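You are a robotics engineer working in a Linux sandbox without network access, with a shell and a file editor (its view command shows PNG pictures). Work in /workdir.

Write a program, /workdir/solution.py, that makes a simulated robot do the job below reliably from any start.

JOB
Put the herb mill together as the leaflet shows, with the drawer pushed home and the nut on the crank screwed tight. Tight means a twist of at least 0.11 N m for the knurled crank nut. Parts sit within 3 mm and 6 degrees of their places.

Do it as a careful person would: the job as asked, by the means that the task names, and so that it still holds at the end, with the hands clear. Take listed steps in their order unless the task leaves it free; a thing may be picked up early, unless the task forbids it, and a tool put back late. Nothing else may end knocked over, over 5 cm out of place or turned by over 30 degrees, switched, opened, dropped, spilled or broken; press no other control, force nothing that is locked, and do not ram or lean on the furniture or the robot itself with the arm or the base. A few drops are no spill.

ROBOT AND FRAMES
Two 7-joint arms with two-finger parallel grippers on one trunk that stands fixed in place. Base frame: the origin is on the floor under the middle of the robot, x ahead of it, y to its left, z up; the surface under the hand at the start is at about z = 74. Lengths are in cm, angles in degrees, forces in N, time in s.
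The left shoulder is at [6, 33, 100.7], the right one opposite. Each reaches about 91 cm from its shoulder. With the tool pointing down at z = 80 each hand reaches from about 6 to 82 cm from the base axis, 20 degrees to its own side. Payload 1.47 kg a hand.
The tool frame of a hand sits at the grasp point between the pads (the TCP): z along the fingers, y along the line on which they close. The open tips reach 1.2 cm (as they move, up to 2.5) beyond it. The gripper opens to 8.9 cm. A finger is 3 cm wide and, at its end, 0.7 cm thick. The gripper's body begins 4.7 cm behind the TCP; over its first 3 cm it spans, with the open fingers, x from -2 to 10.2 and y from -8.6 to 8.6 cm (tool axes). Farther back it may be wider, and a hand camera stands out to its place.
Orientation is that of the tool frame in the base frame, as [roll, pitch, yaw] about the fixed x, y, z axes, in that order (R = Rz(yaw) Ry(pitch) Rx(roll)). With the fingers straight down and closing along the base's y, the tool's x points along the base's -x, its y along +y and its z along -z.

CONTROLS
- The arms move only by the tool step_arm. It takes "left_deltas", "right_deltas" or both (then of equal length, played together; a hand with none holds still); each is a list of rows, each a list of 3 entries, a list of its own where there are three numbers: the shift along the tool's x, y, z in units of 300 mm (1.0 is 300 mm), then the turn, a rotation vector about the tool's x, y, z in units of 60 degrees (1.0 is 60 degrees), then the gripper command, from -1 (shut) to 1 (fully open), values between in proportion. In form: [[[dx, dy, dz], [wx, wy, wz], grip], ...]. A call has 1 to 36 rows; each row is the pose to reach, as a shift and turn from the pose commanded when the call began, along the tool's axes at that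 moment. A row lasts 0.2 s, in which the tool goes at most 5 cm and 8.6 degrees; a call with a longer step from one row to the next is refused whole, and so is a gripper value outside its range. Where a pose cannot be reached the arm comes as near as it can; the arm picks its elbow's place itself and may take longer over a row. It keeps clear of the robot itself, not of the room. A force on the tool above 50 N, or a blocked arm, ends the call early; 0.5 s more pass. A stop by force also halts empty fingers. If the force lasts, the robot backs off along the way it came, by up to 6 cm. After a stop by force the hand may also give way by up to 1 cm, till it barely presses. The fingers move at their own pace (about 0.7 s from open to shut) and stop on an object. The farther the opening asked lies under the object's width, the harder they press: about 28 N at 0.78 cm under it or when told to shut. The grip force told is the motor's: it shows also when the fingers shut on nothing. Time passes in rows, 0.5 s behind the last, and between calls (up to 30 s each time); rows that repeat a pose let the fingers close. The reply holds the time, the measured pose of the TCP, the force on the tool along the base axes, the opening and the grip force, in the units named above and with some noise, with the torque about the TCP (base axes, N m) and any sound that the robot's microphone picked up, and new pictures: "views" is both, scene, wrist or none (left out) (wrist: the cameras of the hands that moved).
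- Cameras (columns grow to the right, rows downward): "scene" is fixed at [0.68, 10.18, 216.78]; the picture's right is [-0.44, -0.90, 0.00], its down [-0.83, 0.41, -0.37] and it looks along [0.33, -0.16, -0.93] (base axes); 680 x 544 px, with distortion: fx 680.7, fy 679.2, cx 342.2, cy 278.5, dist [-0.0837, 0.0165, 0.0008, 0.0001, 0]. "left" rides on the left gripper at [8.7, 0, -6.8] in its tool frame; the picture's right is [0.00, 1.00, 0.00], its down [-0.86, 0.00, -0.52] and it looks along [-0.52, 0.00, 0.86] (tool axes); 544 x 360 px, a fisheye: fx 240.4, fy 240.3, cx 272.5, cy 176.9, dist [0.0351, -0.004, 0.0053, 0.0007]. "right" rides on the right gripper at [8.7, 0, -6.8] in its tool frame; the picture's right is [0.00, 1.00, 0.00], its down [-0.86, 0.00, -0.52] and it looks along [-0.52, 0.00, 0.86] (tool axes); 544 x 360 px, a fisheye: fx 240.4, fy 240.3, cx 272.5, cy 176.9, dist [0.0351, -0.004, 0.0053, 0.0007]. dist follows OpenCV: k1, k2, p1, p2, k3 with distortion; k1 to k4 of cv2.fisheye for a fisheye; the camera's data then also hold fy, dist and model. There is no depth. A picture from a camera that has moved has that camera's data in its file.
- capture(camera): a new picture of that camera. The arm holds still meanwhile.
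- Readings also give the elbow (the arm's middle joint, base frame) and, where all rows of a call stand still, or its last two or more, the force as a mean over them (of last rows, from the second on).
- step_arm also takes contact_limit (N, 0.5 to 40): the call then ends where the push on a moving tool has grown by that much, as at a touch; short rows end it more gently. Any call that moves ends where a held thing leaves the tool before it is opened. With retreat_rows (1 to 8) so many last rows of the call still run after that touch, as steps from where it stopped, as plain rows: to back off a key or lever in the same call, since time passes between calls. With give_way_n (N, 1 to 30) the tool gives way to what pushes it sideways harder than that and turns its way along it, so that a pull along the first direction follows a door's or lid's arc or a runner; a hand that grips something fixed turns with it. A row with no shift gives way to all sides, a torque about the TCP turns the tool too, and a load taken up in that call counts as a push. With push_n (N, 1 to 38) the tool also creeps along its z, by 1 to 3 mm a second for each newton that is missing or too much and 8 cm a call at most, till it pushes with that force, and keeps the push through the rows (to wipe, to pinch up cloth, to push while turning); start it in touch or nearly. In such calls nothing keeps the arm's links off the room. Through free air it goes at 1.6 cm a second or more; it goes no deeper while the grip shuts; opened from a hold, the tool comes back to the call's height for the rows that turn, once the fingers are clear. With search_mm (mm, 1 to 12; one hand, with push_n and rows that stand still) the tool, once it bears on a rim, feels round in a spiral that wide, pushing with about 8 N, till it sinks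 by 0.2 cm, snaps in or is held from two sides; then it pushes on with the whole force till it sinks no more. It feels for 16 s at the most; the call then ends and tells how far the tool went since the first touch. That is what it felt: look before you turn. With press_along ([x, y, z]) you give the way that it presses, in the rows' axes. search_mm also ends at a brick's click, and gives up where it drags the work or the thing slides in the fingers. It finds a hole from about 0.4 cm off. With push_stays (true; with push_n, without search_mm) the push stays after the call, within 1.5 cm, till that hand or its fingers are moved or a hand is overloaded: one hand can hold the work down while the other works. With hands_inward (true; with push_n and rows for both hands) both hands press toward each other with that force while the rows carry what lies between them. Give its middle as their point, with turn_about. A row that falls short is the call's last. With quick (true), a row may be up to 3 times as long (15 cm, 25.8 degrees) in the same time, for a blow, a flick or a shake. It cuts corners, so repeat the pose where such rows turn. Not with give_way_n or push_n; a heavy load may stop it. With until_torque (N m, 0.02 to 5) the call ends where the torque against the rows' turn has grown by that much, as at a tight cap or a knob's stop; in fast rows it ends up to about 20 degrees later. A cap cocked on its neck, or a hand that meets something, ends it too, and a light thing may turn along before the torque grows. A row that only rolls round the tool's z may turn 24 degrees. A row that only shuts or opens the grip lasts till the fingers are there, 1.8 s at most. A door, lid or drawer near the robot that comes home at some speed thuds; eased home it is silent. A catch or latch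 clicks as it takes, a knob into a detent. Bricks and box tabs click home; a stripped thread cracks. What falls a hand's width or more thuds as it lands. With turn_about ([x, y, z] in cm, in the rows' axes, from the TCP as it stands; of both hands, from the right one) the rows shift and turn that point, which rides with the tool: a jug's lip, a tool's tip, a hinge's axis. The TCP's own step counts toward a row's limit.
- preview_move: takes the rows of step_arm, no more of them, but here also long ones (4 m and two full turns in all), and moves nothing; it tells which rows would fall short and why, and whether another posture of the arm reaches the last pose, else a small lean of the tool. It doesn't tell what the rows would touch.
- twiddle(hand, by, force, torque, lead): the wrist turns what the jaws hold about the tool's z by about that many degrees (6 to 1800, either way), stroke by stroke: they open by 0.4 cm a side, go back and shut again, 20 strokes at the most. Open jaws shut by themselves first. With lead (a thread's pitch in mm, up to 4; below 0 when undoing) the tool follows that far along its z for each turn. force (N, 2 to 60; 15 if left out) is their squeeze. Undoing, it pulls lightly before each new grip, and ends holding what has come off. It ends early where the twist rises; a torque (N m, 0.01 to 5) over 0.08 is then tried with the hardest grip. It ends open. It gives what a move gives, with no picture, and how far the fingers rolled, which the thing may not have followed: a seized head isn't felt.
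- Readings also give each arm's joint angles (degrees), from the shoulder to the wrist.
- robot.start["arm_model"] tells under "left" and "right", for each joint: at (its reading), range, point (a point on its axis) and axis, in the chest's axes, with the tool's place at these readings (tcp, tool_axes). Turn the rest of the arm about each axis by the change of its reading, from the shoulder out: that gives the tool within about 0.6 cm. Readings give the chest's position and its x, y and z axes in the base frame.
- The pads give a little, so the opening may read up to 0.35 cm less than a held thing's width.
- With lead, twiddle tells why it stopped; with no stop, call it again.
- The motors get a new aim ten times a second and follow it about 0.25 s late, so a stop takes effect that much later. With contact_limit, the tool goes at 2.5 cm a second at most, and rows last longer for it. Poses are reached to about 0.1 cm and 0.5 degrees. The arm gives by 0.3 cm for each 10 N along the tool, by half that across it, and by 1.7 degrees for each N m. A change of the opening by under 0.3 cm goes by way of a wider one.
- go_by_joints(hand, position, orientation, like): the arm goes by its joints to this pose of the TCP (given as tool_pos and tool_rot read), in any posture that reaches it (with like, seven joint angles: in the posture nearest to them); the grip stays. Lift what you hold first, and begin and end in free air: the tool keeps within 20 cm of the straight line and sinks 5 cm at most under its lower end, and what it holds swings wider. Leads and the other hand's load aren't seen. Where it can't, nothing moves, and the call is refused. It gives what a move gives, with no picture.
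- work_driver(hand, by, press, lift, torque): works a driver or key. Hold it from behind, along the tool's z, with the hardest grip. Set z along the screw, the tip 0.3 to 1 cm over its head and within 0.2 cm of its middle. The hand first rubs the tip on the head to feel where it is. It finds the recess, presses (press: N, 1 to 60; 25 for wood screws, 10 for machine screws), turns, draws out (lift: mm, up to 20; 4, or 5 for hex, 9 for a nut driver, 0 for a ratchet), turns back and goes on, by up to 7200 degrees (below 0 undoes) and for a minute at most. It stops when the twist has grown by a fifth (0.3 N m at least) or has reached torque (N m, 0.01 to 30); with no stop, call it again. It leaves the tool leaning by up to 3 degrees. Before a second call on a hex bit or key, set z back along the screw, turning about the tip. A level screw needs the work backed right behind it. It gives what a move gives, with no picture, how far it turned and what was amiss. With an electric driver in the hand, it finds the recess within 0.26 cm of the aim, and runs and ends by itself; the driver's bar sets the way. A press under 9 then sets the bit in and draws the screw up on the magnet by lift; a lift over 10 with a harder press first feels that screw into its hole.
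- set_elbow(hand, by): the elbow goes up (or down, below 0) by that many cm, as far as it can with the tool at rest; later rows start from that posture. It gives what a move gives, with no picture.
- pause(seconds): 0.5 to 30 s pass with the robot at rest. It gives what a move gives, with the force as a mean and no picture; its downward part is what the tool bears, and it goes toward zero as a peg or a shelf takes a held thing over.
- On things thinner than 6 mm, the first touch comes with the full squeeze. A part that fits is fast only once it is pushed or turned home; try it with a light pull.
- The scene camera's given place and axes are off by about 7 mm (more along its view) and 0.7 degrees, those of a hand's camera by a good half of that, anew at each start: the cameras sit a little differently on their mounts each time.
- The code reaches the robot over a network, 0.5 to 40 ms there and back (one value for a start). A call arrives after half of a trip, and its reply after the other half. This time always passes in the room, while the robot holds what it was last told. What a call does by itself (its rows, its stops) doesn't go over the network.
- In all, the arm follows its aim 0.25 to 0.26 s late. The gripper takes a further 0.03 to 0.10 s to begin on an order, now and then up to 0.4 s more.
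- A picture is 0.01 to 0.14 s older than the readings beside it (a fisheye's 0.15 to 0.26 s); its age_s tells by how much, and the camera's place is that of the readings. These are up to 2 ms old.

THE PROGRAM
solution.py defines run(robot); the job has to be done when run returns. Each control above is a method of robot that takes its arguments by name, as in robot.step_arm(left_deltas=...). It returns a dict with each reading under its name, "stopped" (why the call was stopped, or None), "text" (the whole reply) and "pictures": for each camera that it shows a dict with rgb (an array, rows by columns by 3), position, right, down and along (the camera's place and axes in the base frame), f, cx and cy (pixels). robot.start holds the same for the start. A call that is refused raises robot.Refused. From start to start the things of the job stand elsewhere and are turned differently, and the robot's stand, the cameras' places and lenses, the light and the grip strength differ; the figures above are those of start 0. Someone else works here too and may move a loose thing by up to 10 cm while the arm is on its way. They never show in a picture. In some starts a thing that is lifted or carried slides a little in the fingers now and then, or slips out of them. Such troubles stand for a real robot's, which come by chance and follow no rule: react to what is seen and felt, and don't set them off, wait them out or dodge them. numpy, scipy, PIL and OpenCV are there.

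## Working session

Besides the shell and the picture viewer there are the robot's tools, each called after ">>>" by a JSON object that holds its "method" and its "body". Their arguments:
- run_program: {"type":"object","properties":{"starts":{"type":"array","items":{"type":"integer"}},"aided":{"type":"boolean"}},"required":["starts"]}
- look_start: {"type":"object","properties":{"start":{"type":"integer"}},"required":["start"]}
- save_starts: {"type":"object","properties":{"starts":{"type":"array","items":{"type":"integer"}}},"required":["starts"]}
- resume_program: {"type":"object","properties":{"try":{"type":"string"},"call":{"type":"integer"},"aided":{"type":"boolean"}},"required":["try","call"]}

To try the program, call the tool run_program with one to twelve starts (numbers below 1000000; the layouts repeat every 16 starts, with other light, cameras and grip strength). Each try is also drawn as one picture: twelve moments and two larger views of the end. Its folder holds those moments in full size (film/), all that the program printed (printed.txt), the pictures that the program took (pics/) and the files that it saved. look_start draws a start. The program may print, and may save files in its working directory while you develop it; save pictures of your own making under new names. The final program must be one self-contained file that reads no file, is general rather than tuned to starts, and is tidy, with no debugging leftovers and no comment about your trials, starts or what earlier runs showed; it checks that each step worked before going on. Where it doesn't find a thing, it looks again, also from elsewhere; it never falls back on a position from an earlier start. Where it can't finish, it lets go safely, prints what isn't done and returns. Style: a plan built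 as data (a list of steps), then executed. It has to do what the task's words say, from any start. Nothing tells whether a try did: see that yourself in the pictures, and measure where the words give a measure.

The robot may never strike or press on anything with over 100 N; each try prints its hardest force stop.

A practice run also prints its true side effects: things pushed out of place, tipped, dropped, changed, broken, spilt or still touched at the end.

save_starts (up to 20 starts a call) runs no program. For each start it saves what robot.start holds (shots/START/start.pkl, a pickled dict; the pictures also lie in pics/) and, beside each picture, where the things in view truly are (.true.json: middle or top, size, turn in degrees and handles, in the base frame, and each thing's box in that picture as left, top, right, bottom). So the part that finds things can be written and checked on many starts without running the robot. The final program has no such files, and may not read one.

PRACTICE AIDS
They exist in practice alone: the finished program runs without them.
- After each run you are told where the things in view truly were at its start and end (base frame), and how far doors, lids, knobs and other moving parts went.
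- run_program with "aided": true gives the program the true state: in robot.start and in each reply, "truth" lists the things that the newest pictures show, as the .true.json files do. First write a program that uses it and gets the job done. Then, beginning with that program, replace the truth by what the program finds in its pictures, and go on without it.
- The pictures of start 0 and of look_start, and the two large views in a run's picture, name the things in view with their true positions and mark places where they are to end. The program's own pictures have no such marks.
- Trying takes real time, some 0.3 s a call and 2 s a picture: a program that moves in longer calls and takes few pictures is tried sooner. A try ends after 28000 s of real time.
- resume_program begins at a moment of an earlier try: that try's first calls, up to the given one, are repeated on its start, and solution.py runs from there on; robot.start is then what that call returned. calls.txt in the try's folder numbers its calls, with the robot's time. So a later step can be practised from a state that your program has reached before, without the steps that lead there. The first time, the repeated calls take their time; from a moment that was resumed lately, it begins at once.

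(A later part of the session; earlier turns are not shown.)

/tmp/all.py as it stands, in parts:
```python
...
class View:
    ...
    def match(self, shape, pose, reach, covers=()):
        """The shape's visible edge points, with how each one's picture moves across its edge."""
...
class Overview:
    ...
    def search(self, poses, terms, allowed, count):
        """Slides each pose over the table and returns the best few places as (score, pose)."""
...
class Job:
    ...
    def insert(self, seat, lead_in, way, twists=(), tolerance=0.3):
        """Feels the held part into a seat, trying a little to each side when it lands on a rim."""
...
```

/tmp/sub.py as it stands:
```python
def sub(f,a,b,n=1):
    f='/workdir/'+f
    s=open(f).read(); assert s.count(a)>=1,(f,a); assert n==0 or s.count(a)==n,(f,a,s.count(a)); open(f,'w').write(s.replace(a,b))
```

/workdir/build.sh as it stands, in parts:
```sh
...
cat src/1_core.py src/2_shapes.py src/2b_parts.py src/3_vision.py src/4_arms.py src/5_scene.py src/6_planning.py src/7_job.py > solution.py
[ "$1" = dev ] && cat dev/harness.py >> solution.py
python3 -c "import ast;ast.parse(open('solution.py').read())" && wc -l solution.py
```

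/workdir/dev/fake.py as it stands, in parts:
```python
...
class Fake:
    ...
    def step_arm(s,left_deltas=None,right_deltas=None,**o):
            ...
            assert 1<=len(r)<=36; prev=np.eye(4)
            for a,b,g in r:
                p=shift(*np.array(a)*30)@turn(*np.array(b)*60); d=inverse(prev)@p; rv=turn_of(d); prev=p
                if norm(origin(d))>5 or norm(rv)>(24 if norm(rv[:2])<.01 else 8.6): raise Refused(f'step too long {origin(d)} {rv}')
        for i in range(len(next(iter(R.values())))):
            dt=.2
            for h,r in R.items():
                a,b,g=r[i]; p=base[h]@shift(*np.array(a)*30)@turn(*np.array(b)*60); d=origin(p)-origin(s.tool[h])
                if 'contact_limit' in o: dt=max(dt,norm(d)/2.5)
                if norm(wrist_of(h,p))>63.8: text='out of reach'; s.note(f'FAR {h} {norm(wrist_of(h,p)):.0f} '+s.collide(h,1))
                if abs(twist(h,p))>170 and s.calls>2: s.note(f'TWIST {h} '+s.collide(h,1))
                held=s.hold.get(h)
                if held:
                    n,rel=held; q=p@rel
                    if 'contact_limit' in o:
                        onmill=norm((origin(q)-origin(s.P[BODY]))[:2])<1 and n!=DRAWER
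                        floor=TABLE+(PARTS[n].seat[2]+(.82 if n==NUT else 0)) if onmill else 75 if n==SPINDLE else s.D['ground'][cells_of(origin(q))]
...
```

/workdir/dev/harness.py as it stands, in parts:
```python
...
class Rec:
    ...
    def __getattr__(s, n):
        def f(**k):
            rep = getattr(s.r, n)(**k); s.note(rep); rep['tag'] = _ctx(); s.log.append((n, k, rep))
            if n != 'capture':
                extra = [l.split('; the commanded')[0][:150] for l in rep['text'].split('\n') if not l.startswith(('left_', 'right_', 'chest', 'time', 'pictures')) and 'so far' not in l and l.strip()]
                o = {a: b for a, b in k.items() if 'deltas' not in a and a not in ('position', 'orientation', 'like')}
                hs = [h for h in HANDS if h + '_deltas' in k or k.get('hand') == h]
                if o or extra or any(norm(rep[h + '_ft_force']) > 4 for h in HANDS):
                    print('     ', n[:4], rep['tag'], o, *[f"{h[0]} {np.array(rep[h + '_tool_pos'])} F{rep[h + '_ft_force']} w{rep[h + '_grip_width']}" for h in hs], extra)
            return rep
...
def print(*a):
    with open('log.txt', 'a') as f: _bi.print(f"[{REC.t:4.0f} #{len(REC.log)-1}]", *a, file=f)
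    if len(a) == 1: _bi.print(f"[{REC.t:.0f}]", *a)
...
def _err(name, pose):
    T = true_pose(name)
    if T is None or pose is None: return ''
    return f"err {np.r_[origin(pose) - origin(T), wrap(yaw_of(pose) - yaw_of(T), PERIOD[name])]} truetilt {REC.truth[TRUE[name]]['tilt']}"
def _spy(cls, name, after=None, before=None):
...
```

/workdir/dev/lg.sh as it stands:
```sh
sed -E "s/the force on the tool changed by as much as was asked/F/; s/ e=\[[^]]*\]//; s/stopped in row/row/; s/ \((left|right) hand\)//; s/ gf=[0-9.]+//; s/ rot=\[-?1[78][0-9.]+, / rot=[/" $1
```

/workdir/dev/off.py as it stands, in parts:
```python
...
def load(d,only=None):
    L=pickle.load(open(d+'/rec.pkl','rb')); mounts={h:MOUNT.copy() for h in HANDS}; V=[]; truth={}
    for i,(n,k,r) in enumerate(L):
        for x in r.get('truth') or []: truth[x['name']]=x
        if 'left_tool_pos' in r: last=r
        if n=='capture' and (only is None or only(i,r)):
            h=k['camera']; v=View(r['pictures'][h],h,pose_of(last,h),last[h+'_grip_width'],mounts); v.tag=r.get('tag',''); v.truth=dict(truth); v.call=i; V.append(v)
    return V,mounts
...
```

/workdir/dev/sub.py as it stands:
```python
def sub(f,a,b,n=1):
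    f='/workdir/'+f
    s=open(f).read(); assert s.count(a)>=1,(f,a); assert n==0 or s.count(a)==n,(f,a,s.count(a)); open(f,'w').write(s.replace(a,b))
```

View /workdir/runs/015_start12/film.png

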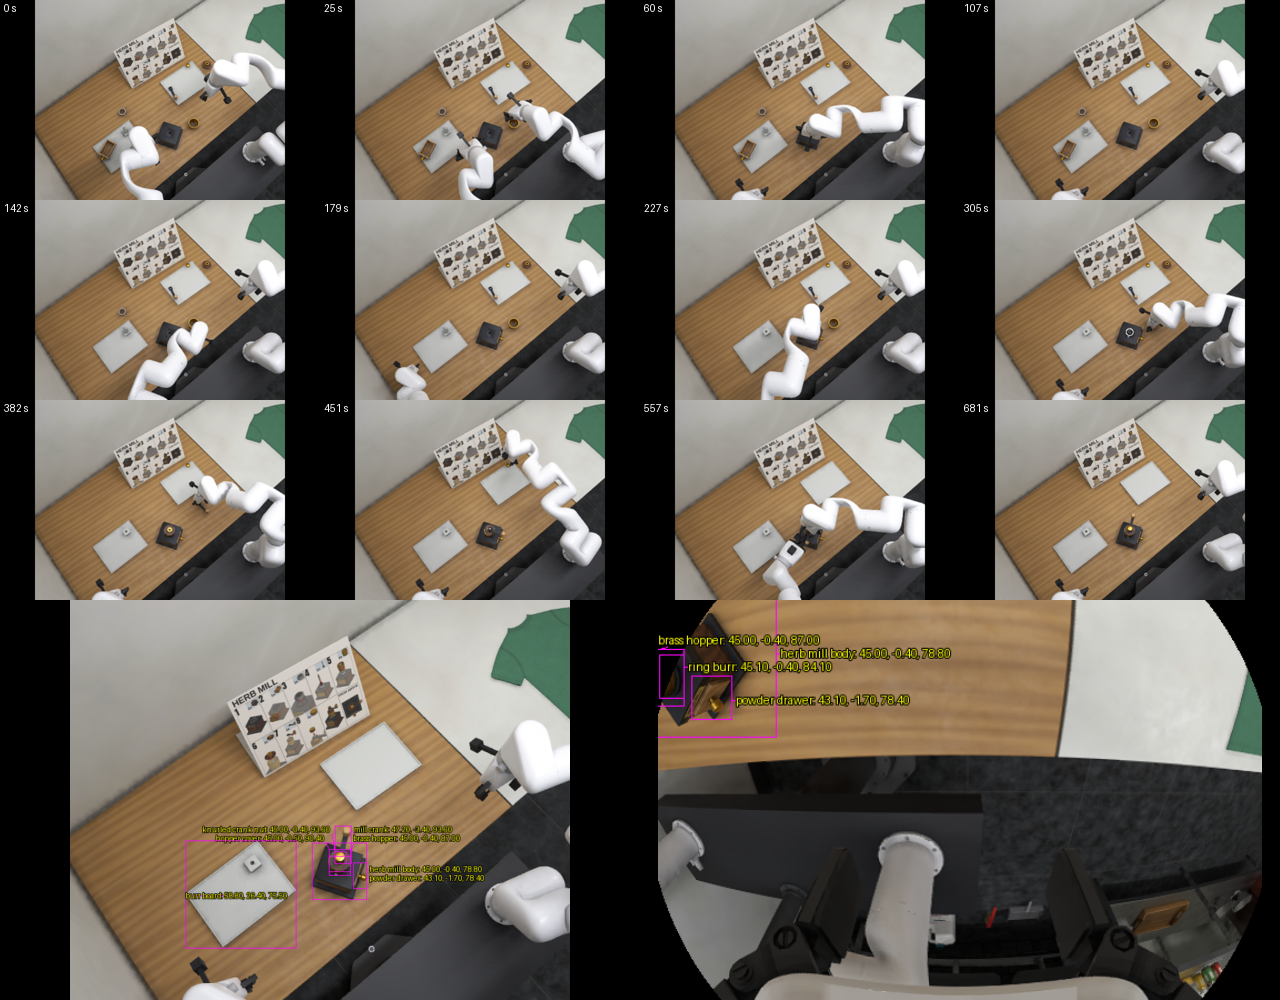

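```bash
cd /workdir && python3 - <<'E'
import sys; sys.path.insert(0,'dev')
from sub import sub
sub('dev/harness.py',"and 'so far' not in l","and 'so far' not in l and 'joints allow' not in l")
E
cat > dev/lg.py <<'E'
import sys,re
# usage: lg.py run [from_t to_t] [level]
f=sys.argv[1]; a=float(sys.argv[2]) if len(sys.argv)>2 else 0; b=float(sys.argv[3]) if len(sys.argv)>3 else 1e9; lvl=int(sys.argv[4]) if len(sys.argv)>4 else 1
for l in open(f'/workdir/runs/{f}/log.txt'):
    m=re.match(r'\[\s*(\d+) #',l)
    if m and not a<=float(m[1])<=b: continue
    l=re.sub(r'"(left|right) joints allow[^"]*"(, )?','',l.rstrip())
    if re.search(r'step .*\[\]$',l) and (lvl<2) and not re.search(r'F\[[^\]]*(\d\d\.|[4-9]\.)',l): continue
    if lvl<1 and ('  step ' in l or 'found' in l or 'measure <' in l or 'measure update' in l): continue
    l=l.replace('the force on the tool changed by as much as was asked','FORCE').replace('stopped in row','row').replace("'contact_limit'",'cl').replace(' hand)',')').replace('truetilt','tt').replace('measure ','')
    print(re.sub(r' +',' ',l)[:220])
E
python3 dev/lg.py 015_start12 284 700
```

```text
[ 286 #135] PICK spindle True right lean 0 twist -5 w 1.21 goal [44.95 -0.54 81. ] [64.3, 8.8, -26.3, 115.6, 6.2, 54.9, 0.4] err [-0.15 0.08 0.04 3.4 ] tt 2
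[ 288 #137] check_in_hand spindle 0.63 [45.03 -0.55 85.03] yaw 32.4 tilt 0.8 moved [0.07 0.06 0.04] err [-0.17 -0.05 0.03 3.39] tt 1
[ 288 #137] check_in_hand spindle 0.58 [44.95 -0.6 84.94] yaw 32.3 tilt 2.4 moved [-0.01 0. 0.46] err [-0.25 -0.1 -0.06 3.33] tt 1
[ 288 #137] present body 0.75 [45.03 -0.41 74. ] yaw -57.8 tilt 0.0 moved [0.08 0.12 0. ] err [ 0.03 -0.01 -0. 0.21] tt 0
[ 293 #140] step mount/insert {cl: 3} r [44.81 -0.47 92.04] F[-0.2, 0.5, 0.0] w1.21 ['row 13 (right): FORCE']
[ 293 #140] INSERTED spindle [0.07 0. 0.06]
[ 295 #143] check_seat spindle 0.69 [45.02 -0.43 81.23] yaw 31.2 tilt 0.6 moved [-0.06 -0.06 0.23] err [ 0.02 -0.03 0.23 2.19] tt 0
[ 295 #143] check_seat spindle 0.69 [45.01 -0.43 81.23] yaw 31.2 tilt 0.7 moved [-0. -0. 0.] err [ 0.01 -0.03 0.23 2.19] tt 0
[ 295 #143] STEP mount hopper real 535
[ 299 #145] update hopper 0.93 [ 41.21 -16.07 74. ] yaw 0.0 tilt 0.0 moved [-0.05 0.01 0. ] err [ 0.01 0.03 -0. 0. ] tt 0
[ 299 #145] <genexpr> body 0.74 [44.97 -0.29 73.98] yaw -57.7 tilt 0.6 moved [-0.06 0.13 -0.02] err [-0.03 0.11 -0.02 0.27] tt 0
[ 299 #145] <genexpr> crank 0.82 [ 68.88 -20.79 74.68] yaw 166.8 tilt 0.8 moved [ 0.25 -0.09 -0.12] err [ 0.38 -0.06 -0.12 -0.18] tt 0
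[ 302 #147] update hopper 0.73 [ 41.2 -16.11 74. ] yaw 0.0 tilt 0.0 moved [-0. -0.04 0. ] err [ 0. -0.01 0. -0. ] tt 0
[ 308 #153] PICK hopper True right lean 0 twist -11 w 5.99 goal [45.03 -0.41 84.2 ] [56.7, 4.8, -30.6, 145.4, 4.6, 30.4, 7.1] err [ 0.05 -0.04 0. -0. ] tt 0
[ 312 #155] check_in_hand hopper 0.67 [44.92 -0.57 86.78] yaw 32.3 tilt 0.5 moved [-0.01 -0.05 0.09] err [ 0.02 -0.07 0.08 0. ] tt 0
[ 312 #155] check_in_hand hopper 0.45 [44.83 -0.66 86.48] yaw 32.3 tilt 0.7 moved [-0.1 -0.14 0.29] err [-0.07 -0.16 -0.22 -0. ] tt 0
[ 312 #155] present body 0.70 [44.95 -0.44 74. ] yaw -57.8 tilt 0.0 moved [-0.08 -0.03 -0. ] err [-0.05 -0.04 -0. 0.16] tt 0
[ 316 #159] step mount/insert {cl: 3} r [45.06 -0.32 89.51] F[0.0, -0.4, -0.2] w5.99 ['row 6 (right): FORCE']
[ 316 #159] INSERTED hopper [ 0.11 -0. 0.1 ]
[ 319 #162] check_seat hopper 0.79 [45.07 -0.34 84.18] yaw 32.3 tilt 0.5 moved [ 0.03 0.05 -0.02] err [-0.03 -0.04 -0.02 -0. ] tt 0
[ 319 #162] check_seat spindle 0.63 [44.94 -0.46 81.23] yaw 31.1 tilt 1.2 moved [ 0. -0. 0.01] err [-0.06 -0.06 0.23 2.14] tt 0
[ 319 #162] STEP mount cover real 579
[ 324 #164] update cover 0.64 [ 66.76 -50.88 74. ] yaw -0.0 tilt 0.0 moved [-0.14 -0.05 0. ] err [-0.04 -0.08 0. -0. ] tt 0
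[ 324 #164] <genexpr> nut 0.87 [ 74.09 -40.32 74.68] yaw 0.0 tilt 3.0 moved [-0.12 0.1 -0.12] err [-0.01 0.08 -0.12 0. ] tt 0
[ 327 #166] update cover 0.84 [ 66.71 -50.82 74. ] yaw -0.0 tilt 0.0 moved [-0.05 0.06 0. ] err [-0.09 -0.02 0. 0. ] tt 0
[ 335 #173] PICK cover True right lean 0 twist 1 w 2.62 goal [44.95 -0.44 89.2 ] [8.1, 49.7, -33.5, 83.9, 30.9, 55.5, -18.6] err [ 0.01 -0.02 0.03 0. ] tt 0
[ 340 #175] check_in_hand cover 0.78 [44.72 -0.42 95.8 ] yaw 76.9 tilt 0.2 moved [ 0.01 -0.1 0.08] err [ 0.02 -0.12 0.1 -0. ] tt 0
[ 340 #175] check_in_hand cover 0.41 [44.7 -0.45 95.1 ] yaw 76.9 tilt 1.5 moved [-0.02 -0.12 -0.13] err [-0. -0.15 -0.6 0. ] tt 0
[ 340 #175] present body 0.83 [45.01 -0.35 74. ] yaw -57.7 tilt 0.0 moved [0.06 0.09 0. ] err [ 0.01 0.05 -0. 0.26] tt 0
[ 347 #179] INSERTED cover [-0.08 -0.01 -0.79]
[ 351 #184] step mount/insert {cl: 3} r [45.04 -0.22 93.03] F[-0.3, 0.0, 0.2] w2.62 ['row 5 (right): FORCE']
[ 351 #184] INSERTED cover [ 0.06 -0.04 0.09]
[ 353 #187] check_seat cover 0.79 [45.1 -0.32 89.36] yaw 77.4 tilt 0.4 moved [ 0.04 -0.02 0.16] err [ 0.1 0.08 0.16 -0. ] tt 0
[ 353 #187] check_seat spindle 0.65 [45. -0.37 81.23] yaw 31.2 tilt 0.7 moved [-0. -0. 0.] err [-0. 0.03 0.23 2.23] tt 0
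[ 353 #187] STEP mount crank real 644
[ 357 #189] update crank 0.84 [ 68.59 -20.74 74.8 ] yaw 167.1 tilt 0.0 moved [-0.04 -0.04 -0. ] err [ 0.08 -0.01 0. 0.1 ] tt 0
[ 357 #189] <genexpr> nut 0.83 [ 74.15 -40.46 74.83] yaw 0.1 tilt 1.9 moved [-0.05 -0.04 0.03] err [ 0.05 -0.06 0.03 0. ] tt 0
[ 357 #189] PICK crank True False
[ 357 #189] STEP set_aside crank real 651
[ 362 #191] update crank 0.76 [ 68.36 -20.71 74.8 ] yaw 166.9 tilt 0.0 moved [-0.23 0.02 -0. ] err [-0.14 0.02 0. -0.11] tt 0
[ 368 #196] PICK crank False right lean 0 twist -24 w 2.18 goal [ 49.23 -28.5 74. ] [30.2, 48.4, -26.0, 82.7, 23.7, 54.6, 11.0] err [-0.26 0.11 -0.03 -0.1 ] tt 0
[ 373 #198] step fetch/set_aside/put_down {cl: 3} r [ 49.22 -28.45 76.92] F[0.0, -0.7, 0.8] w2.18 ['row 10 (right): FORCE']
[ 378 #202] update crank 0.77 [ 49.47 -28.39 74. ] yaw -180.0 tilt 0.0 moved [ 0.24 0.11 -0. ] err [ 0.07 0.01 -0. 0. ] tt 0
[ 381 #204] update crank 0.72 [ 49.32 -28.42 74. ] yaw 179.9 tilt 0.0 moved [-0.15 -0.03 -0. ] err [-0.08 -0.02 -0. -0.14] tt 0
[ 386 #209] PICK crank True right lean 0 twist -6 w 2.21 goal [45.01 -0.35 91.75] [40.3, 18.0, -32.8, 135.8, 19.5, 30.1, -7.9] err [-0.04 -0. 0.05 -0.2 ] tt 0
[ 390 #211] check_in_hand crank 0.67 [44.89 -0.38 95.65] yaw -149.0 tilt 1.7 moved [-0.15 -0.16 -0.08] err [-0.18 -0.18 -0.05 0.02] tt 0
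[ 390 #211] check_in_hand crank 0.50 [45.04 -0.3 95.22] yaw -149.0 tilt 6.9 moved [-0.01 -0.08 -0.01] err [-0.04 -0.11 -0.48 -0.02] tt 0
[ 390 #211] present body 0.78 [45.05 -0.41 74. ] yaw -57.8 tilt 0.0 moved [ 0.03 -0.06 0. ] err [ 0.05 -0.01 -0. 0.18] tt 0
[ 394 #214] step mount/insert {cl: 3} r [45.29 -0.25 96.62] F[-0.1, 0.0, 0.5] w2.21 ['row 4 (right): FORCE']
[ 399 #220] step mount/insert {cl: 3} r [45.14 -0.32 96.6 ] F[0.7, -0.8, -0.2] w2.21 ['row 4 (right): FORCE']
[ 402 #224] step mount/insert {cl: 3} r [45.14 -0.18 96.61] F[-1.0, 0.3, 0.4] w2.21 ['row 4 (right): FORCE']
[ 407 #230] step mount/insert {cl: 3} r [45.39 -0.2 96.62] F[0.6, -0.4, 0.1] w2.21 ['row 3 (right): FORCE']
[ 412 #236] step mount/insert {cl: 3} r [45.29 -0.38 96.6 ] F[-0.1, -0.7, 0.9] w2.21 ['row 4 (right): FORCE']
[ 415 #239] step mount/insert {cl: 3} r [45.3 -0.26 96.61] F[0.0, -0.9, 0.3] w2.21 ['row 4 (right): FORCE']
[ 418 #242] step mount/insert {cl: 3} r [45.25 -0.33 96.61] F[0.9, 1.6, 0.1] w2.21 ['row 4 (right): FORCE']
[ 422 #245] step mount/insert {cl: 3} r [45.23 -0.21 96.61] F[0.1, -0.6, 1.1] w2.21 ['row 3 (right): FORCE']
[ 426 #248] step mount/insert {cl: 3} r [45.25 -0.35 96.63] F[-1.3, 0.0, 0.0] w2.21 ['row 4 (right): FORCE']
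[ 432 #254] step mount/insert {cl: 3} r [45.17 -0.18 96.63] F[-0.7, 0.6, -0.9] w2.21 ['row 3 (right): FORCE']
[ 438 #258] step mount/insert {cl: 3} r [45.03 -0.52 94.5 ] F[0.1, -1.1, 1.0] w2.21 ['row 13 (right): FORCE']
[ 438 #258] INSERTED crank [ 0.31 0.08 -0.01]
[ 440 #261] check_seat crank 0.79 [44.89 -0.64 91.69] yaw -151.3 tilt 7.7 moved [-0.06 -0.03 -0.06] err [ 0.05 -0.03 1.09 -0.32] tt 9
[ 440 #261] check_seat spindle 0.62 [45.03 -0.43 81.23] yaw 31.2 tilt 0.3 moved [-0. 0. 0.] err [ 0.03 -0.03 0.23 2.15] tt 0
[ 440 #261] STEP start_nut real 818
[ 446 #263] update nut 0.79 [ 74.16 -40.43 74.8 ] yaw 0.1 tilt 0.0 moved [-0.05 -0.02 0. ] err [ 0.06 -0.03 0. -0. ] tt 0
[ 451 #265] update nut 0.71 [ 73.99 -40.39 74.8 ] yaw 0.1 tilt 0.0 moved [-0.17 0.04 -0. ] err [-0.11 0.01 0. -0. ] tt 0
[ 458 #272] PICK nut True right lean 0 twist -84 w 2.77 goal [45.05 -0.41 92.68] [11.4, 60.8, -31.8, 61.9, 30.2, 65.1, 70.8] err [ 0.01 0.02 0.05 -0. ] tt 0
[ 465 #274] check_in_hand nut 0.78 [45.23 -0.46 95.88] yaw -172.5 tilt 0.5 moved [ 0.07 -0.09 -0.15] err [ 0.13 -0.16 -0.02 0. ] tt 1
[ 465 #274] check_in_hand nut 0.79 [45.23 -0.48 95.86] yaw -172.5 tilt 0.5 moved [ 0.08 -0.1 0.34] err [ 0.13 -0.18 -0.04 -0. ] tt 1
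[ 465 #274] present body 0.76 [45.02 -0.33 74. ] yaw -57.6 tilt 0.0 moved [-0.03 0.08 0. ] err [ 0.02 0.07 -0. 0.35] tt 0
[ 470 #278] step start_nut/insert {cl: 3} r [45.03 -0.33 96.63] F[-1.3, -1.1, 0.5] w2.77 ['row 7 (right): FORCE']
[ 470 #278] INSERTED nut [-0.06 0.01 -0.09]
[ 476 #281] step start_nut {cl: 2} r [45.01 -0.34 96.56] F[0.2, 0.3, -0.3] w2.77 ['row 4 (right): FORCE']
[ 479 #284] STEP tighten_nut real 904
[ 485 #286] find_crank crank 0.69 [44.84 -0.57 91.68] yaw -156.2 tilt 10.3 moved [-0.02 -0.01 -0.01] err [ 0.06 -0.07 0.98 -0.24] tt 8
[ 485 #286] find_crank nut 0.82 [44.95 -0.49 93.42] yaw -0.0 tilt 0.0 moved [ 0.04 -0.27 -0.02] err [-0.05 -0.09 0.02 -0. ] tt 0
[ 591 #344] step tighten_nut/run_nut_down/stroke {'until_torque': 0.1} r [44.91 -0.37 95.78] F[0.9, -0.7, 0.1] w2.76 ['row 6 (right): the torque grew by the amount asked']
[ 603 #345] twid tighten_nut/run_nut_down {'hand': 'right', 'by': 720, 'force': 15, 'torque': 0.15, 'lead': 1.25} r [44.89 -0.37 95.77] F[0.4, 0.3, -0.2] w4.16 ['fingers rolled: 12.0', 'strokes: 2', 'stopped: the twist a
[ 608 #349] STEP turn_crank real 1269
[ 618 #352] find_crank crank 0.62 [44.84 -0.4 91.66] yaw 127.1 tilt 6.7 moved [-0. 0.17 -0.03] err [-0.09 0.06 -0.04 0.14] tt 0
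[ 618 #352] find_crank nut 0.85 [44.93 -0.48 92.7 ] yaw -0.0 tilt 0.0 moved [-0.02 0.01 -0.01] err [-0.07 -0.08 0. -0. ] tt 0
[ 642 #363] find_crank crank 0.62 [44.95 -0.46 91.66] yaw -41.9 tilt 4.3 moved [ 0.11 -0.06 0. ] err [ 0. -0.03 -0.04 0.07] tt 0
[ 642 #363] find_crank nut 0.82 [44.97 -0.55 92.69] yaw -0.0 tilt 0.0 moved [ 0.04 -0.07 -0.02] err [-0.03 -0.05 -0.01 -0. ] tt 0
[ 659 #372] find_crank crank 0.70 [45.08 -0.5 91.64] yaw -54.4 tilt 0.9 moved [ 0.12 -0.05 -0.02] err [ 0.05 -0.1 -0.06 -0.42] tt 0
[ 659 #372] find_crank nut 0.85 [44.96 -0.5 92.68] yaw -0.0 tilt 0.0 moved [-0.01 0.05 -0.01] err [-0.04 -0.1 -0.02 -0. ] tt 0
[ 659 #372] STEP inspect real 1366
[ 670 #376] go_b inspect/look/park {'hand': 'right'} r [ 33.02 -42.01 103.96] F[0.2, 1.2, 0.7] w8.89 []
[ 676 #378] inspect hopper 0.78 [45.1 -0.33 84.42] yaw -57.6 tilt 1.4 moved [ 0.08 -0. 0.22] err [ 0.1 0.07 0.22 -0. ] tt 0
[ 676 #378] inspect cover 0.71 [45.09 -0.49 89.33] yaw -57.7 tilt 0.9 moved [ 0.07 -0.16 0.13] err [ 0.09 0.01 0.13 -0. ] tt 0
[ 676 #378] inspect crank 0.61 [45.07 -0.46 91.98] yaw -53.6 tilt 4.7 moved [ 0.05 -0.13 0.23] err [ 0.04 -0.06 0.28 0.44] tt 0
[ 676 #378] inspect nut 0.87 [45.06 -0.47 92.78] yaw -57.6 tilt 0.3 moved [ 0.05 -0.14 0.1 ] err [ 0.06 -0.07 0.08 -0. ] tt 0
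[ 681 #379] The herb mill is put together.
[ 681 #379] end
```

```bash
cd /workdir && python3 dev/lg.py 015_start0 0 470 | grep -v "found\|genexpr" ; python3 - <<'E'
import pickle,numpy as np
L=pickle.load(open('/workdir/runs/015_start0/rec.pkl','rb'))
for i,(n,k,r) in enumerate(L):
    if 340<r.get('time',0)<410 and n!='capture': print(i,r['time'],r['tag'],r['left_tool_pos'],r['left_tool_rot'],r['left_joint angles'],r['left_elbow'],r['left_ft_force'])
E
```

```text
[ 0 #0] STEP survey real 0
[ 36 #16] go_b study_body/look/park {'hand': 'right'} r [ 33.04 -41.98 103.96] F[0.1, 0.0, -0.2] w8.87 []
[ 79 #32] body [58.05 -1.75 74. ] 71.1 err [-0.05 0.05 -0. 0.1 ] tt 0
[ 79 #32] STEP slide_drawer_in real 182
[ 79 #32] DRAW right [58.05 -1.75 74. ] -> [48. 0. 74.]
[ 123 #36] step slide_drawer_in/make_room/draw_body {} r [55.23 -2.96 84.91] F[18.5, -6.8, 9.3] w6.0 []
[ 124 #37] step slide_drawer_in/make_room/draw_body {} r [56.01 -2.64 83.86] F[0.7, -2.7, 6.1] w6.04 []
[ 152 #48] go_b study_body/look/park {'hand': 'left'} l [ 33.02 42.02 104.01] F[0.7, -0.3, 0.4] w8.9 []
[ 166 #54] study_body body 0.69 [49.74 0.17 74. ] yaw 68.8 tilt 0.0 moved [1.74 0.17 0. ] err [ 0.04 -0.03 0. -0.21] tt 0
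[ 166 #54] body [49.74 0.17 74. ] 68.8 err [ 0.04 -0.03 0. -0.21] tt 0
[ 174 #56] go_b glance/look/park {'hand': 'right'} r [ 33. -41.99 103.94] F[0.7, 0.6, -1.1] w8.89 []
[ 178 #58] update drawer 0.66 [61.88 29.54 74.8 ] yaw -90.0 tilt 0.0 moved [-0.01 -0.03 -0. ] err [-0.12 0.04 0. 0.03] tt 0
[ 178 #58] PICK drawer True False
[ 178 #58] STEP set_aside drawer real 304
[ 181 #60] update drawer 0.61 [61.81 29.54 74.8 ] yaw -90.3 tilt 0.0 moved [-0.07 -0.01 -0. ] err [-0.19 0.04 -0. -0.27] tt 0
[ 189 #67] PICK drawer False left lean 0 twist 3 w 5.61 goal [55.75 47.98 74. ] [-5.5, 29.0, 9.9, 110.3, -7.4, 40.8, 8.4] err [-0.19 -0.04 0.04 -0.3 ] tt 0
[ 195 #69] step fetch/set_aside/put_down {cl: 3} l [55.77 46.81 77.7 ] F[0.0, -0.1, 0.7] w5.61 ['row 9 (left): FORCE']
[ 201 #73] update drawer 0.75 [55.78 48.1 74. ] yaw -0.2 tilt 0.0 moved [ 0.03 0.11 -0. ] err [-0.02 -0.1 -0. -0.17] tt 0
[ 206 #75] update drawer 0.01 [56.07 48.15 74. ] yaw 5.5 tilt 0.0 moved [0.29 0.05 0. ] err [-8.73 1.75 -0. 1.5 ] tt 0
[ 206 #75] slide the drawer into the body: the drawer is no longer where it was
[ 206 #75] STEP recover real 355
[ 206 #75] STEP survey real 355
[ 224 #88] STEP slide_drawer_in real 416
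[ 258 #91] update drawer 0.74 [64.8 46.39 74. ] yaw 4.1 tilt 0.0 moved [-0.01 -0.04 -0. ] err [-0. -0.01 0. 0.08] tt 0
[ 263 #93] update drawer 0.53 [64.81 46.41 74. ] yaw 4.0 tilt 0.0 moved [ 0.01 0.02 -0. ] err [ 0.01 0.01 0. -0.01] tt 0
[ 268 #97] PICK drawer True left lean 0 twist -98 w 5.58 goal [51.87 -0.66 76.2 ] [-17.0, 38.9, 6.3, 94.7, -5.6, 46.9, -94.2] err [0.03 0.04 0.04 0.1 ] tt 0
[ 274 #99] check_in_hand drawer 0.60 [61.93 -4.7 76.28] yaw 68.8 tilt 0.7 moved [-0.03 0.02 -0.03] err [-0.07 0. 0.08 -0.18] tt 0
[ 274 #99] check_in_hand drawer 0.60 [61.92 -4.69 76.27] yaw 68.8 tilt 0.7 moved [-0.03 0.02 0.47] err [-0.08 0.01 0.07 -0.19] tt 0
[ 279 #104] step slide_drawer_in/insert {cl: 3} l [61.22 -4.21 79.96] F[-0.6, 0.3, -0.1] w5.58 ['row 5 (left): FORCE']
[ 282 #108] step slide_drawer_in/insert {cl: 3} l [61.25 -4.18 79.99] F[0.1, -0.6, -1.1] w5.58 ['row 3 (left): FORCE']
[ 285 #112] step slide_drawer_in/insert {cl: 3} l [61.32 -4.3 79.83] F[0.7, -0.4, -0.8] w5.58 ['row 3 (left): FORCE']
[ 288 #115] step slide_drawer_in/insert {cl: 3} l [60.78 -4.21 79.9 ] F[0.2, 0.8, -0.8] w5.58 ['row 5 (left): FORCE']
[ 288 #115] INSERTED drawer [-0.12 0.05 -0.05]
[ 294 #118] STEP push_drawer_home real 520
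[ 303 #121] step push_drawer_home {cl: 8} l [58.97 -3.41 80.02] F[0.2, 0.2, -0.2] w0.0 ['row 19 (left): FORCE']
[ 307 #125] push_drawer_home drawer 0.56 [51.82 -0.63 76.18] yaw 69.0 tilt 0.4 moved [-0.11 0.05 -0.02] err [ 0.02 0.07 -0.02 0.05] tt 0
[ 307 #125] STEP mount ring burr real 541
[ 311 #127] update ring burr 0.64 [36.62 8.22 74. ] yaw -13.7 tilt 0.0 moved [-0.02 -0.02 -0. ] err [-0.08 0.02 -0. 71.32] tt 0
[ 316 #129] update ring burr 0.72 [36.7 8.24 74. ] yaw 95.2 tilt 0.0 moved [0.07 0.03 0. ] err [-0. 0.04 -0. 0.21] tt 0
[ 324 #136] PICK ring burr True left lean 0 twist -106 w 4.59 goal [49.74 0.17 83. ] [37.1, 8.4, 1.7, 144.3, -0.5, 27.8, -105.5] err [0.03 0.04 0.04 0.3 ] tt 0
[ 329 #138] check_in_hand ring burr 0.69 [49.89 0.08 85.67] yaw -111.0 tilt 1.7 moved [0.16 0. 0.08] err [ 0.09 -0.02 0.17 0.98] tt 1
[ 329 #138] check_in_hand ring burr 0.40 [49.53 0.05 84.99] yaw -111.3 tilt 0.7 moved [-0.2 -0.03 -0.1 ] err [-0.27 -0.05 -0.51 0.7 ] tt 1
[ 329 #138] present body 0.67 [49.7 0.18 74. ] yaw 68.9 tilt 0.0 moved [-0.04 0.01 0. ] err [-0. -0.02 0. -0.07] tt 0
[ 333 #141] step mount/insert {cl: 3} l [49.76 0.12 86.34] F[-0.5, -0.1, 0.3] w4.59 ['row 6 (left): FORCE']
[ 333 #141] INSERTED ring burr [0.01 0.13 0.17]
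[ 336 #144] check_seat ring burr 0.77 [49.69 0.15 82.97] yaw -111.1 tilt 2.3 moved [-0.13 0.02 -0.03] err [-0.01 0.05 -0.03 -0.12] tt 0
[ 336 #144] STEP mount spindle real 589
[ 339 #146] update spindle 0.56 [66.53 14.05 75. ] yaw 89.5 tilt 0.0 moved [ 0.02 -0. -0. ] err [-0.07 0.05 0. -0.48] tt 0
[ 343 #148] update spindle 0.66 [66.55 14.03 75. ] yaw 91.2 tilt 0.0 moved [ 0.02 -0.02 -0. ] err [-0.05 0.03 0. 1.15] tt 0
[ 348 #153] PICK spindle True left lean 0 twist 2 w 1.21 goal [49.7 0.18 81. ] [24.8, 38.3, -10.2, 81.3, 7.2, 60.9, -1.4] err [ 0.02 0. -0.01 0.3 ] tt 0
[ 352 #155] check_in_hand spindle 0.59 [49.68 0.2 85.31] yaw 68.9 tilt 1.3 moved [0. 0.03 0.23] err [-0.02 0. 0.21 -0.1 ] tt 0
[ 352 #155] check_in_hand spindle 0.49 [49.58 0.28 85.21] yaw 68.9 tilt 3.4 moved [-0.1 0.1 0.63] err [-0.12 0.08 0.11 -0.07] tt 0
[ 352 #155] present body 0.69 [49.7 0.2 74. ] yaw 68.9 tilt 0.0 moved [-0. 0.02 -0. ] err [-0. 0. 0. -0.09] tt 0
[ 358 #160] step mount/insert {cl: 3} l [49.55 0.31 92.04] F[0.4, -0.4, -0.1] w1.21 ['row 12 (left): FORCE']
[ 358 #160] INSERTED spindle [ 0.01 -0.05 0.25]
[ 360 #163] check_seat spindle 0.58 [49.73 0.36 81.53] yaw 70.1 tilt 2.0 moved [-0.02 0.16 0.53] err [0.03 0.16 0.53 1.09] tt 0
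[ 360 #163] set the spindle through the ring: the spindle is not in its seat
[ 360 #163] STEP recover real 632
[ 360 #163] STEP survey real 632
[ 401 #177] step recover/survey/park {} l [ 34.25 38.49 103.8 ] F[-0.4, -0.7, -0.9] w8.88 ['the left forearm leant on something, up to 53 N', 'row 13 (left): the arm was blocked (forearm on something outside)']
[ 401 #177] set the spindle through the ring: a move ended early: row 13 (left): the arm was blocked (forearm on something outside); the commanded pose is now the measured one
[ 401 #177] STEP recover real 705
[ 401 #177] STEP survey real 705
[ 402 #178] step recover/survey/park {} l [ 34.25 38.51 103.72] F[-0.3, 0.1, -0.7] w8.88 ['the left forearm leant on something, up to 22 N', 'row 2 (left): the arm was blocked (forearm on something outside)']
[ 402 #178] set the spindle through the ring: a move ended early: row 2 (left): the arm was blocked (forearm on something outside); the commanded pose is now the measured one
[ 402 #178] STEP recover real 707
[ 402 #178] STEP survey real 707
[ 404 #179] step recover/survey/park {} l [ 33.3 40.64 103.98] F[0.2, -0.4, -0.2] w8.88 ['the left forearm leant on something, up to 15 N', 'row 5 (left): the arm was blocked (forearm on something outside)']
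[ 404 #179] set the spindle through the ring: a move ended early: row 5 (left): the arm was blocked (forearm on something outside); the commanded pose is now the measured one
[ 404 #179] STEP recover real 708
[ 404 #179] STEP survey real 708
[ 405 #180] step recover/survey/park {} l [ 33.16 41.96 104.05] F[0.1, -0.7, 0.0] w8.88 ['the left forearm leant on something, up to 25 N']
[ 408 #181] go_b recover/survey/park {'hand': 'left'} l [ 33.03 41.99 104.01] F[0.2, 0.0, -0.3] w8.88 ['the left forearm leant on something, up to 20 N']
[ 413 #183] go_b recover/survey/park {'hand': 'right'} r [ 33.02 -42.02 103.94] F[1.3, 0.8, 0.8] w8.89 []
[ 468 #212] STEP recover real 862
[ 468 #212] STEP survey real 862
147 343.1 mount/fetch/pick [66.58, 14.16, 91.01] [179.9, -0.1, -14.7] [24.9, 35.6, -10.8, 77.3, 6.8, 67.6, -1.2] [25.67, 24.85, 121.47] [-0.7, -0.6, 0.1]
149 343.9 mount/fetch/pick [66.58, 14.05, 90.05] [179.9, -0.2, -14.7] [24.9, 36.1, -10.7, 78.1, 6.9, 66.3, -1.2] [25.57, 24.94, 121.29] [0.7, -0.6, 0.2]
150 346.0 mount/fetch/pick [66.4, 14.11, 86.13] [179.9, -0.2, -14.7] [24.9, 37.8, -10.2, 81.9, 7.2, 60.8, -1.4] [26.22, 24.44, 120.67] [-0.1, -0.6, 0.7]
151 346.7 mount/fetch/pick [66.4, 14.11, 86.15] [179.9, -0.2, -14.7] [24.9, 37.8, -10.2, 81.9, 7.2, 60.8, -1.4] [26.22, 24.44, 120.67] [0.4, 0.4, -0.7]
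152 347.4 mount/fetch/pick [66.58, 14.03, 86.03] [179.9, -0.2, -14.7] [24.8, 38.3, -10.2, 81.3, 7.2, 60.9, -1.4] [26.45, 24.48, 120.16] [0.5, -0.7, 0.5]
153 348.5 mount/fetch/pick [66.59, 14.03, 86.02] [179.9, -0.2, -14.7] [24.8, 38.3, -10.2, 81.3, 7.2, 60.9, -1.4] [26.45, 24.48, 120.16] [-0.2, 0.8, -0.1]
154 351.9 mount/present [49.67, 0.13, 96.1] [-179.8, 0.1, -36.0] [40.6, 15.1, -4.0, 98.9, 0.9, 66.1, 0.4] [16.28, 24.89, 127.59] [0.9, 0.5, -1.1]
156 353.1 mount/insert [49.58, 0.38, 94.42] [179.9, -1.3, -36.0] [40.3, 14.3, -3.9, 103.1, 1.2, 61.3, 0.0] [15.46, 25.36, 127.64] [0.6, -1.1, -1.1]
157 353.8 mount/insert [49.58, 0.38, 94.37] [179.9, -1.2, -36.0] [40.4, 14.4, -3.9, 103.1, 1.2, 61.3, 0.1] [15.46, 25.36, 127.64] [0.6, 0.0, -1.2]
158 354.5 mount/insert [49.54, 0.27, 94.32] [179.9, -1.2, -36.0] [40.4, 14.4, -3.9, 103.1, 1.1, 61.3, 0.2] [15.63, 25.0, 127.68] [0.3, -0.1, -2.4]
159 355.2 mount/insert [49.53, 0.26, 94.36] [179.9, -1.2, -36.0] [40.4, 14.4, -3.9, 103.0, 1.1, 61.4, 0.2] [15.6, 25.15, 127.91] [0.4, -0.3, -1.2]
160 358.1 mount/insert [49.55, 0.31, 92.04] [-180.0, -1.3, -36.0] [40.2, 15.6, -3.7, 105.3, 1.2, 57.8, 0.1] [16.04, 25.07, 127.53] [0.4, -0.4, -0.1]
161 359.1 mount/release [49.48, 0.37, 92.06] [-180.0, -1.3, -36.0] [40.2, 15.5, -3.7, 105.6, 1.2, 57.7, 0.1] [16.1, 25.35, 127.74] [0.2, -0.6, -0.5]
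162 360.4 mount/release [49.44, 0.4, 96.94] [179.9, -1.0, -36.0] [39.9, 13.2, -3.4, 100.3, 1.0, 65.5, 0.3] [15.16, 25.51, 127.78] [0.2, 0.1, -1.0]
164 365.4 recover/survey/park [33.0, 42.09, 104.08] [-179.8, 0.2, -0.1] [14.8, -42.9, -23.5, 137.5, -16.0, 83.4, -1.0] [-9.22, 39.45, 125.26] [0.1, 0.4, -0.4]
165 368.6 recover/survey/tour [43.93, 42.0, 100.68] [-179.8, -30.6, 0.0] [13.8, -42.7, -29.3, 154.2, -22.0, 35.5, 0.9] [-9.29, 39.2, 125.3] [0.1, 0.3, 0.6]
168 371.8 recover/survey/tour [64.05, 42.17, 97.63] [-179.8, -30.6, 0.0] [37.9, 7.5, -48.3, 121.1, 23.5, 25.2, -27.3] [14.27, 31.93, 129.49] [-0.1, -0.2, -0.3]
171 375.4 recover/survey/tour [64.16, 14.97, 97.61] [-179.8, -30.6, 0.0] [65.1, 13.5, -48.2, 115.9, -0.8, 26.0, 21.1] [14.11, 25.11, 128.48] [0.8, 0.0, -0.1]
174 378.5 recover/survey/tour [44.24, 14.93, 100.76] [-179.9, -30.7, 0.1] [68.3, -33.3, -32.7, 144.2, -49.5, 48.6, 65.1] [4.26, 45.58, 127.62] [0.3, 0.9, 0.1]
177 401.3 recover/survey/park [34.25, 38.49, 103.8] [-180.0, -3.5, -1.0] [54.7, -62.3, -39.8, 137.9, -36.4, 93.3, 28.0] [-5.02, 54.76, 117.78] [-0.4, -0.7, -0.9]
178 402.1 recover/survey/park [34.25, 38.51, 103.72] [-180.0, -3.5, -1.0] [54.4, -62.1, -39.8, 138.1, -36.3, 93.0, 27.8] [-5.27, 54.72, 118.33] [-0.3, 0.1, -0.7]
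179 403.6 recover/survey/park [33.3, 40.64, 103.98] [-180.0, -1.3, -0.1] [52.6, -62.4, -40.6, 136.4, -36.1, 96.2, 25.5] [-5.88, 54.12, 117.81] [0.2, -0.4, -0.2]
180 405.4 recover/survey/park [33.16, 41.96, 104.05] [-179.8, -0.1, -0.2] [52.0, -61.9, -41.7, 135.0, -36.5, 97.6, 23.4] [-6.15, 54.34, 118.05] [0.1, -0.7, 0.0]
181 407.5 recover/survey/park [33.03, 41.99, 104.01] [-180.0, 0.1, 0.2] [-17.3, -38.6, -0.8, 138.4, -0.6, 80.3, -17.6] [-7.75, 28.8, 126.61] [0.2, 0.0, -0.3]
```

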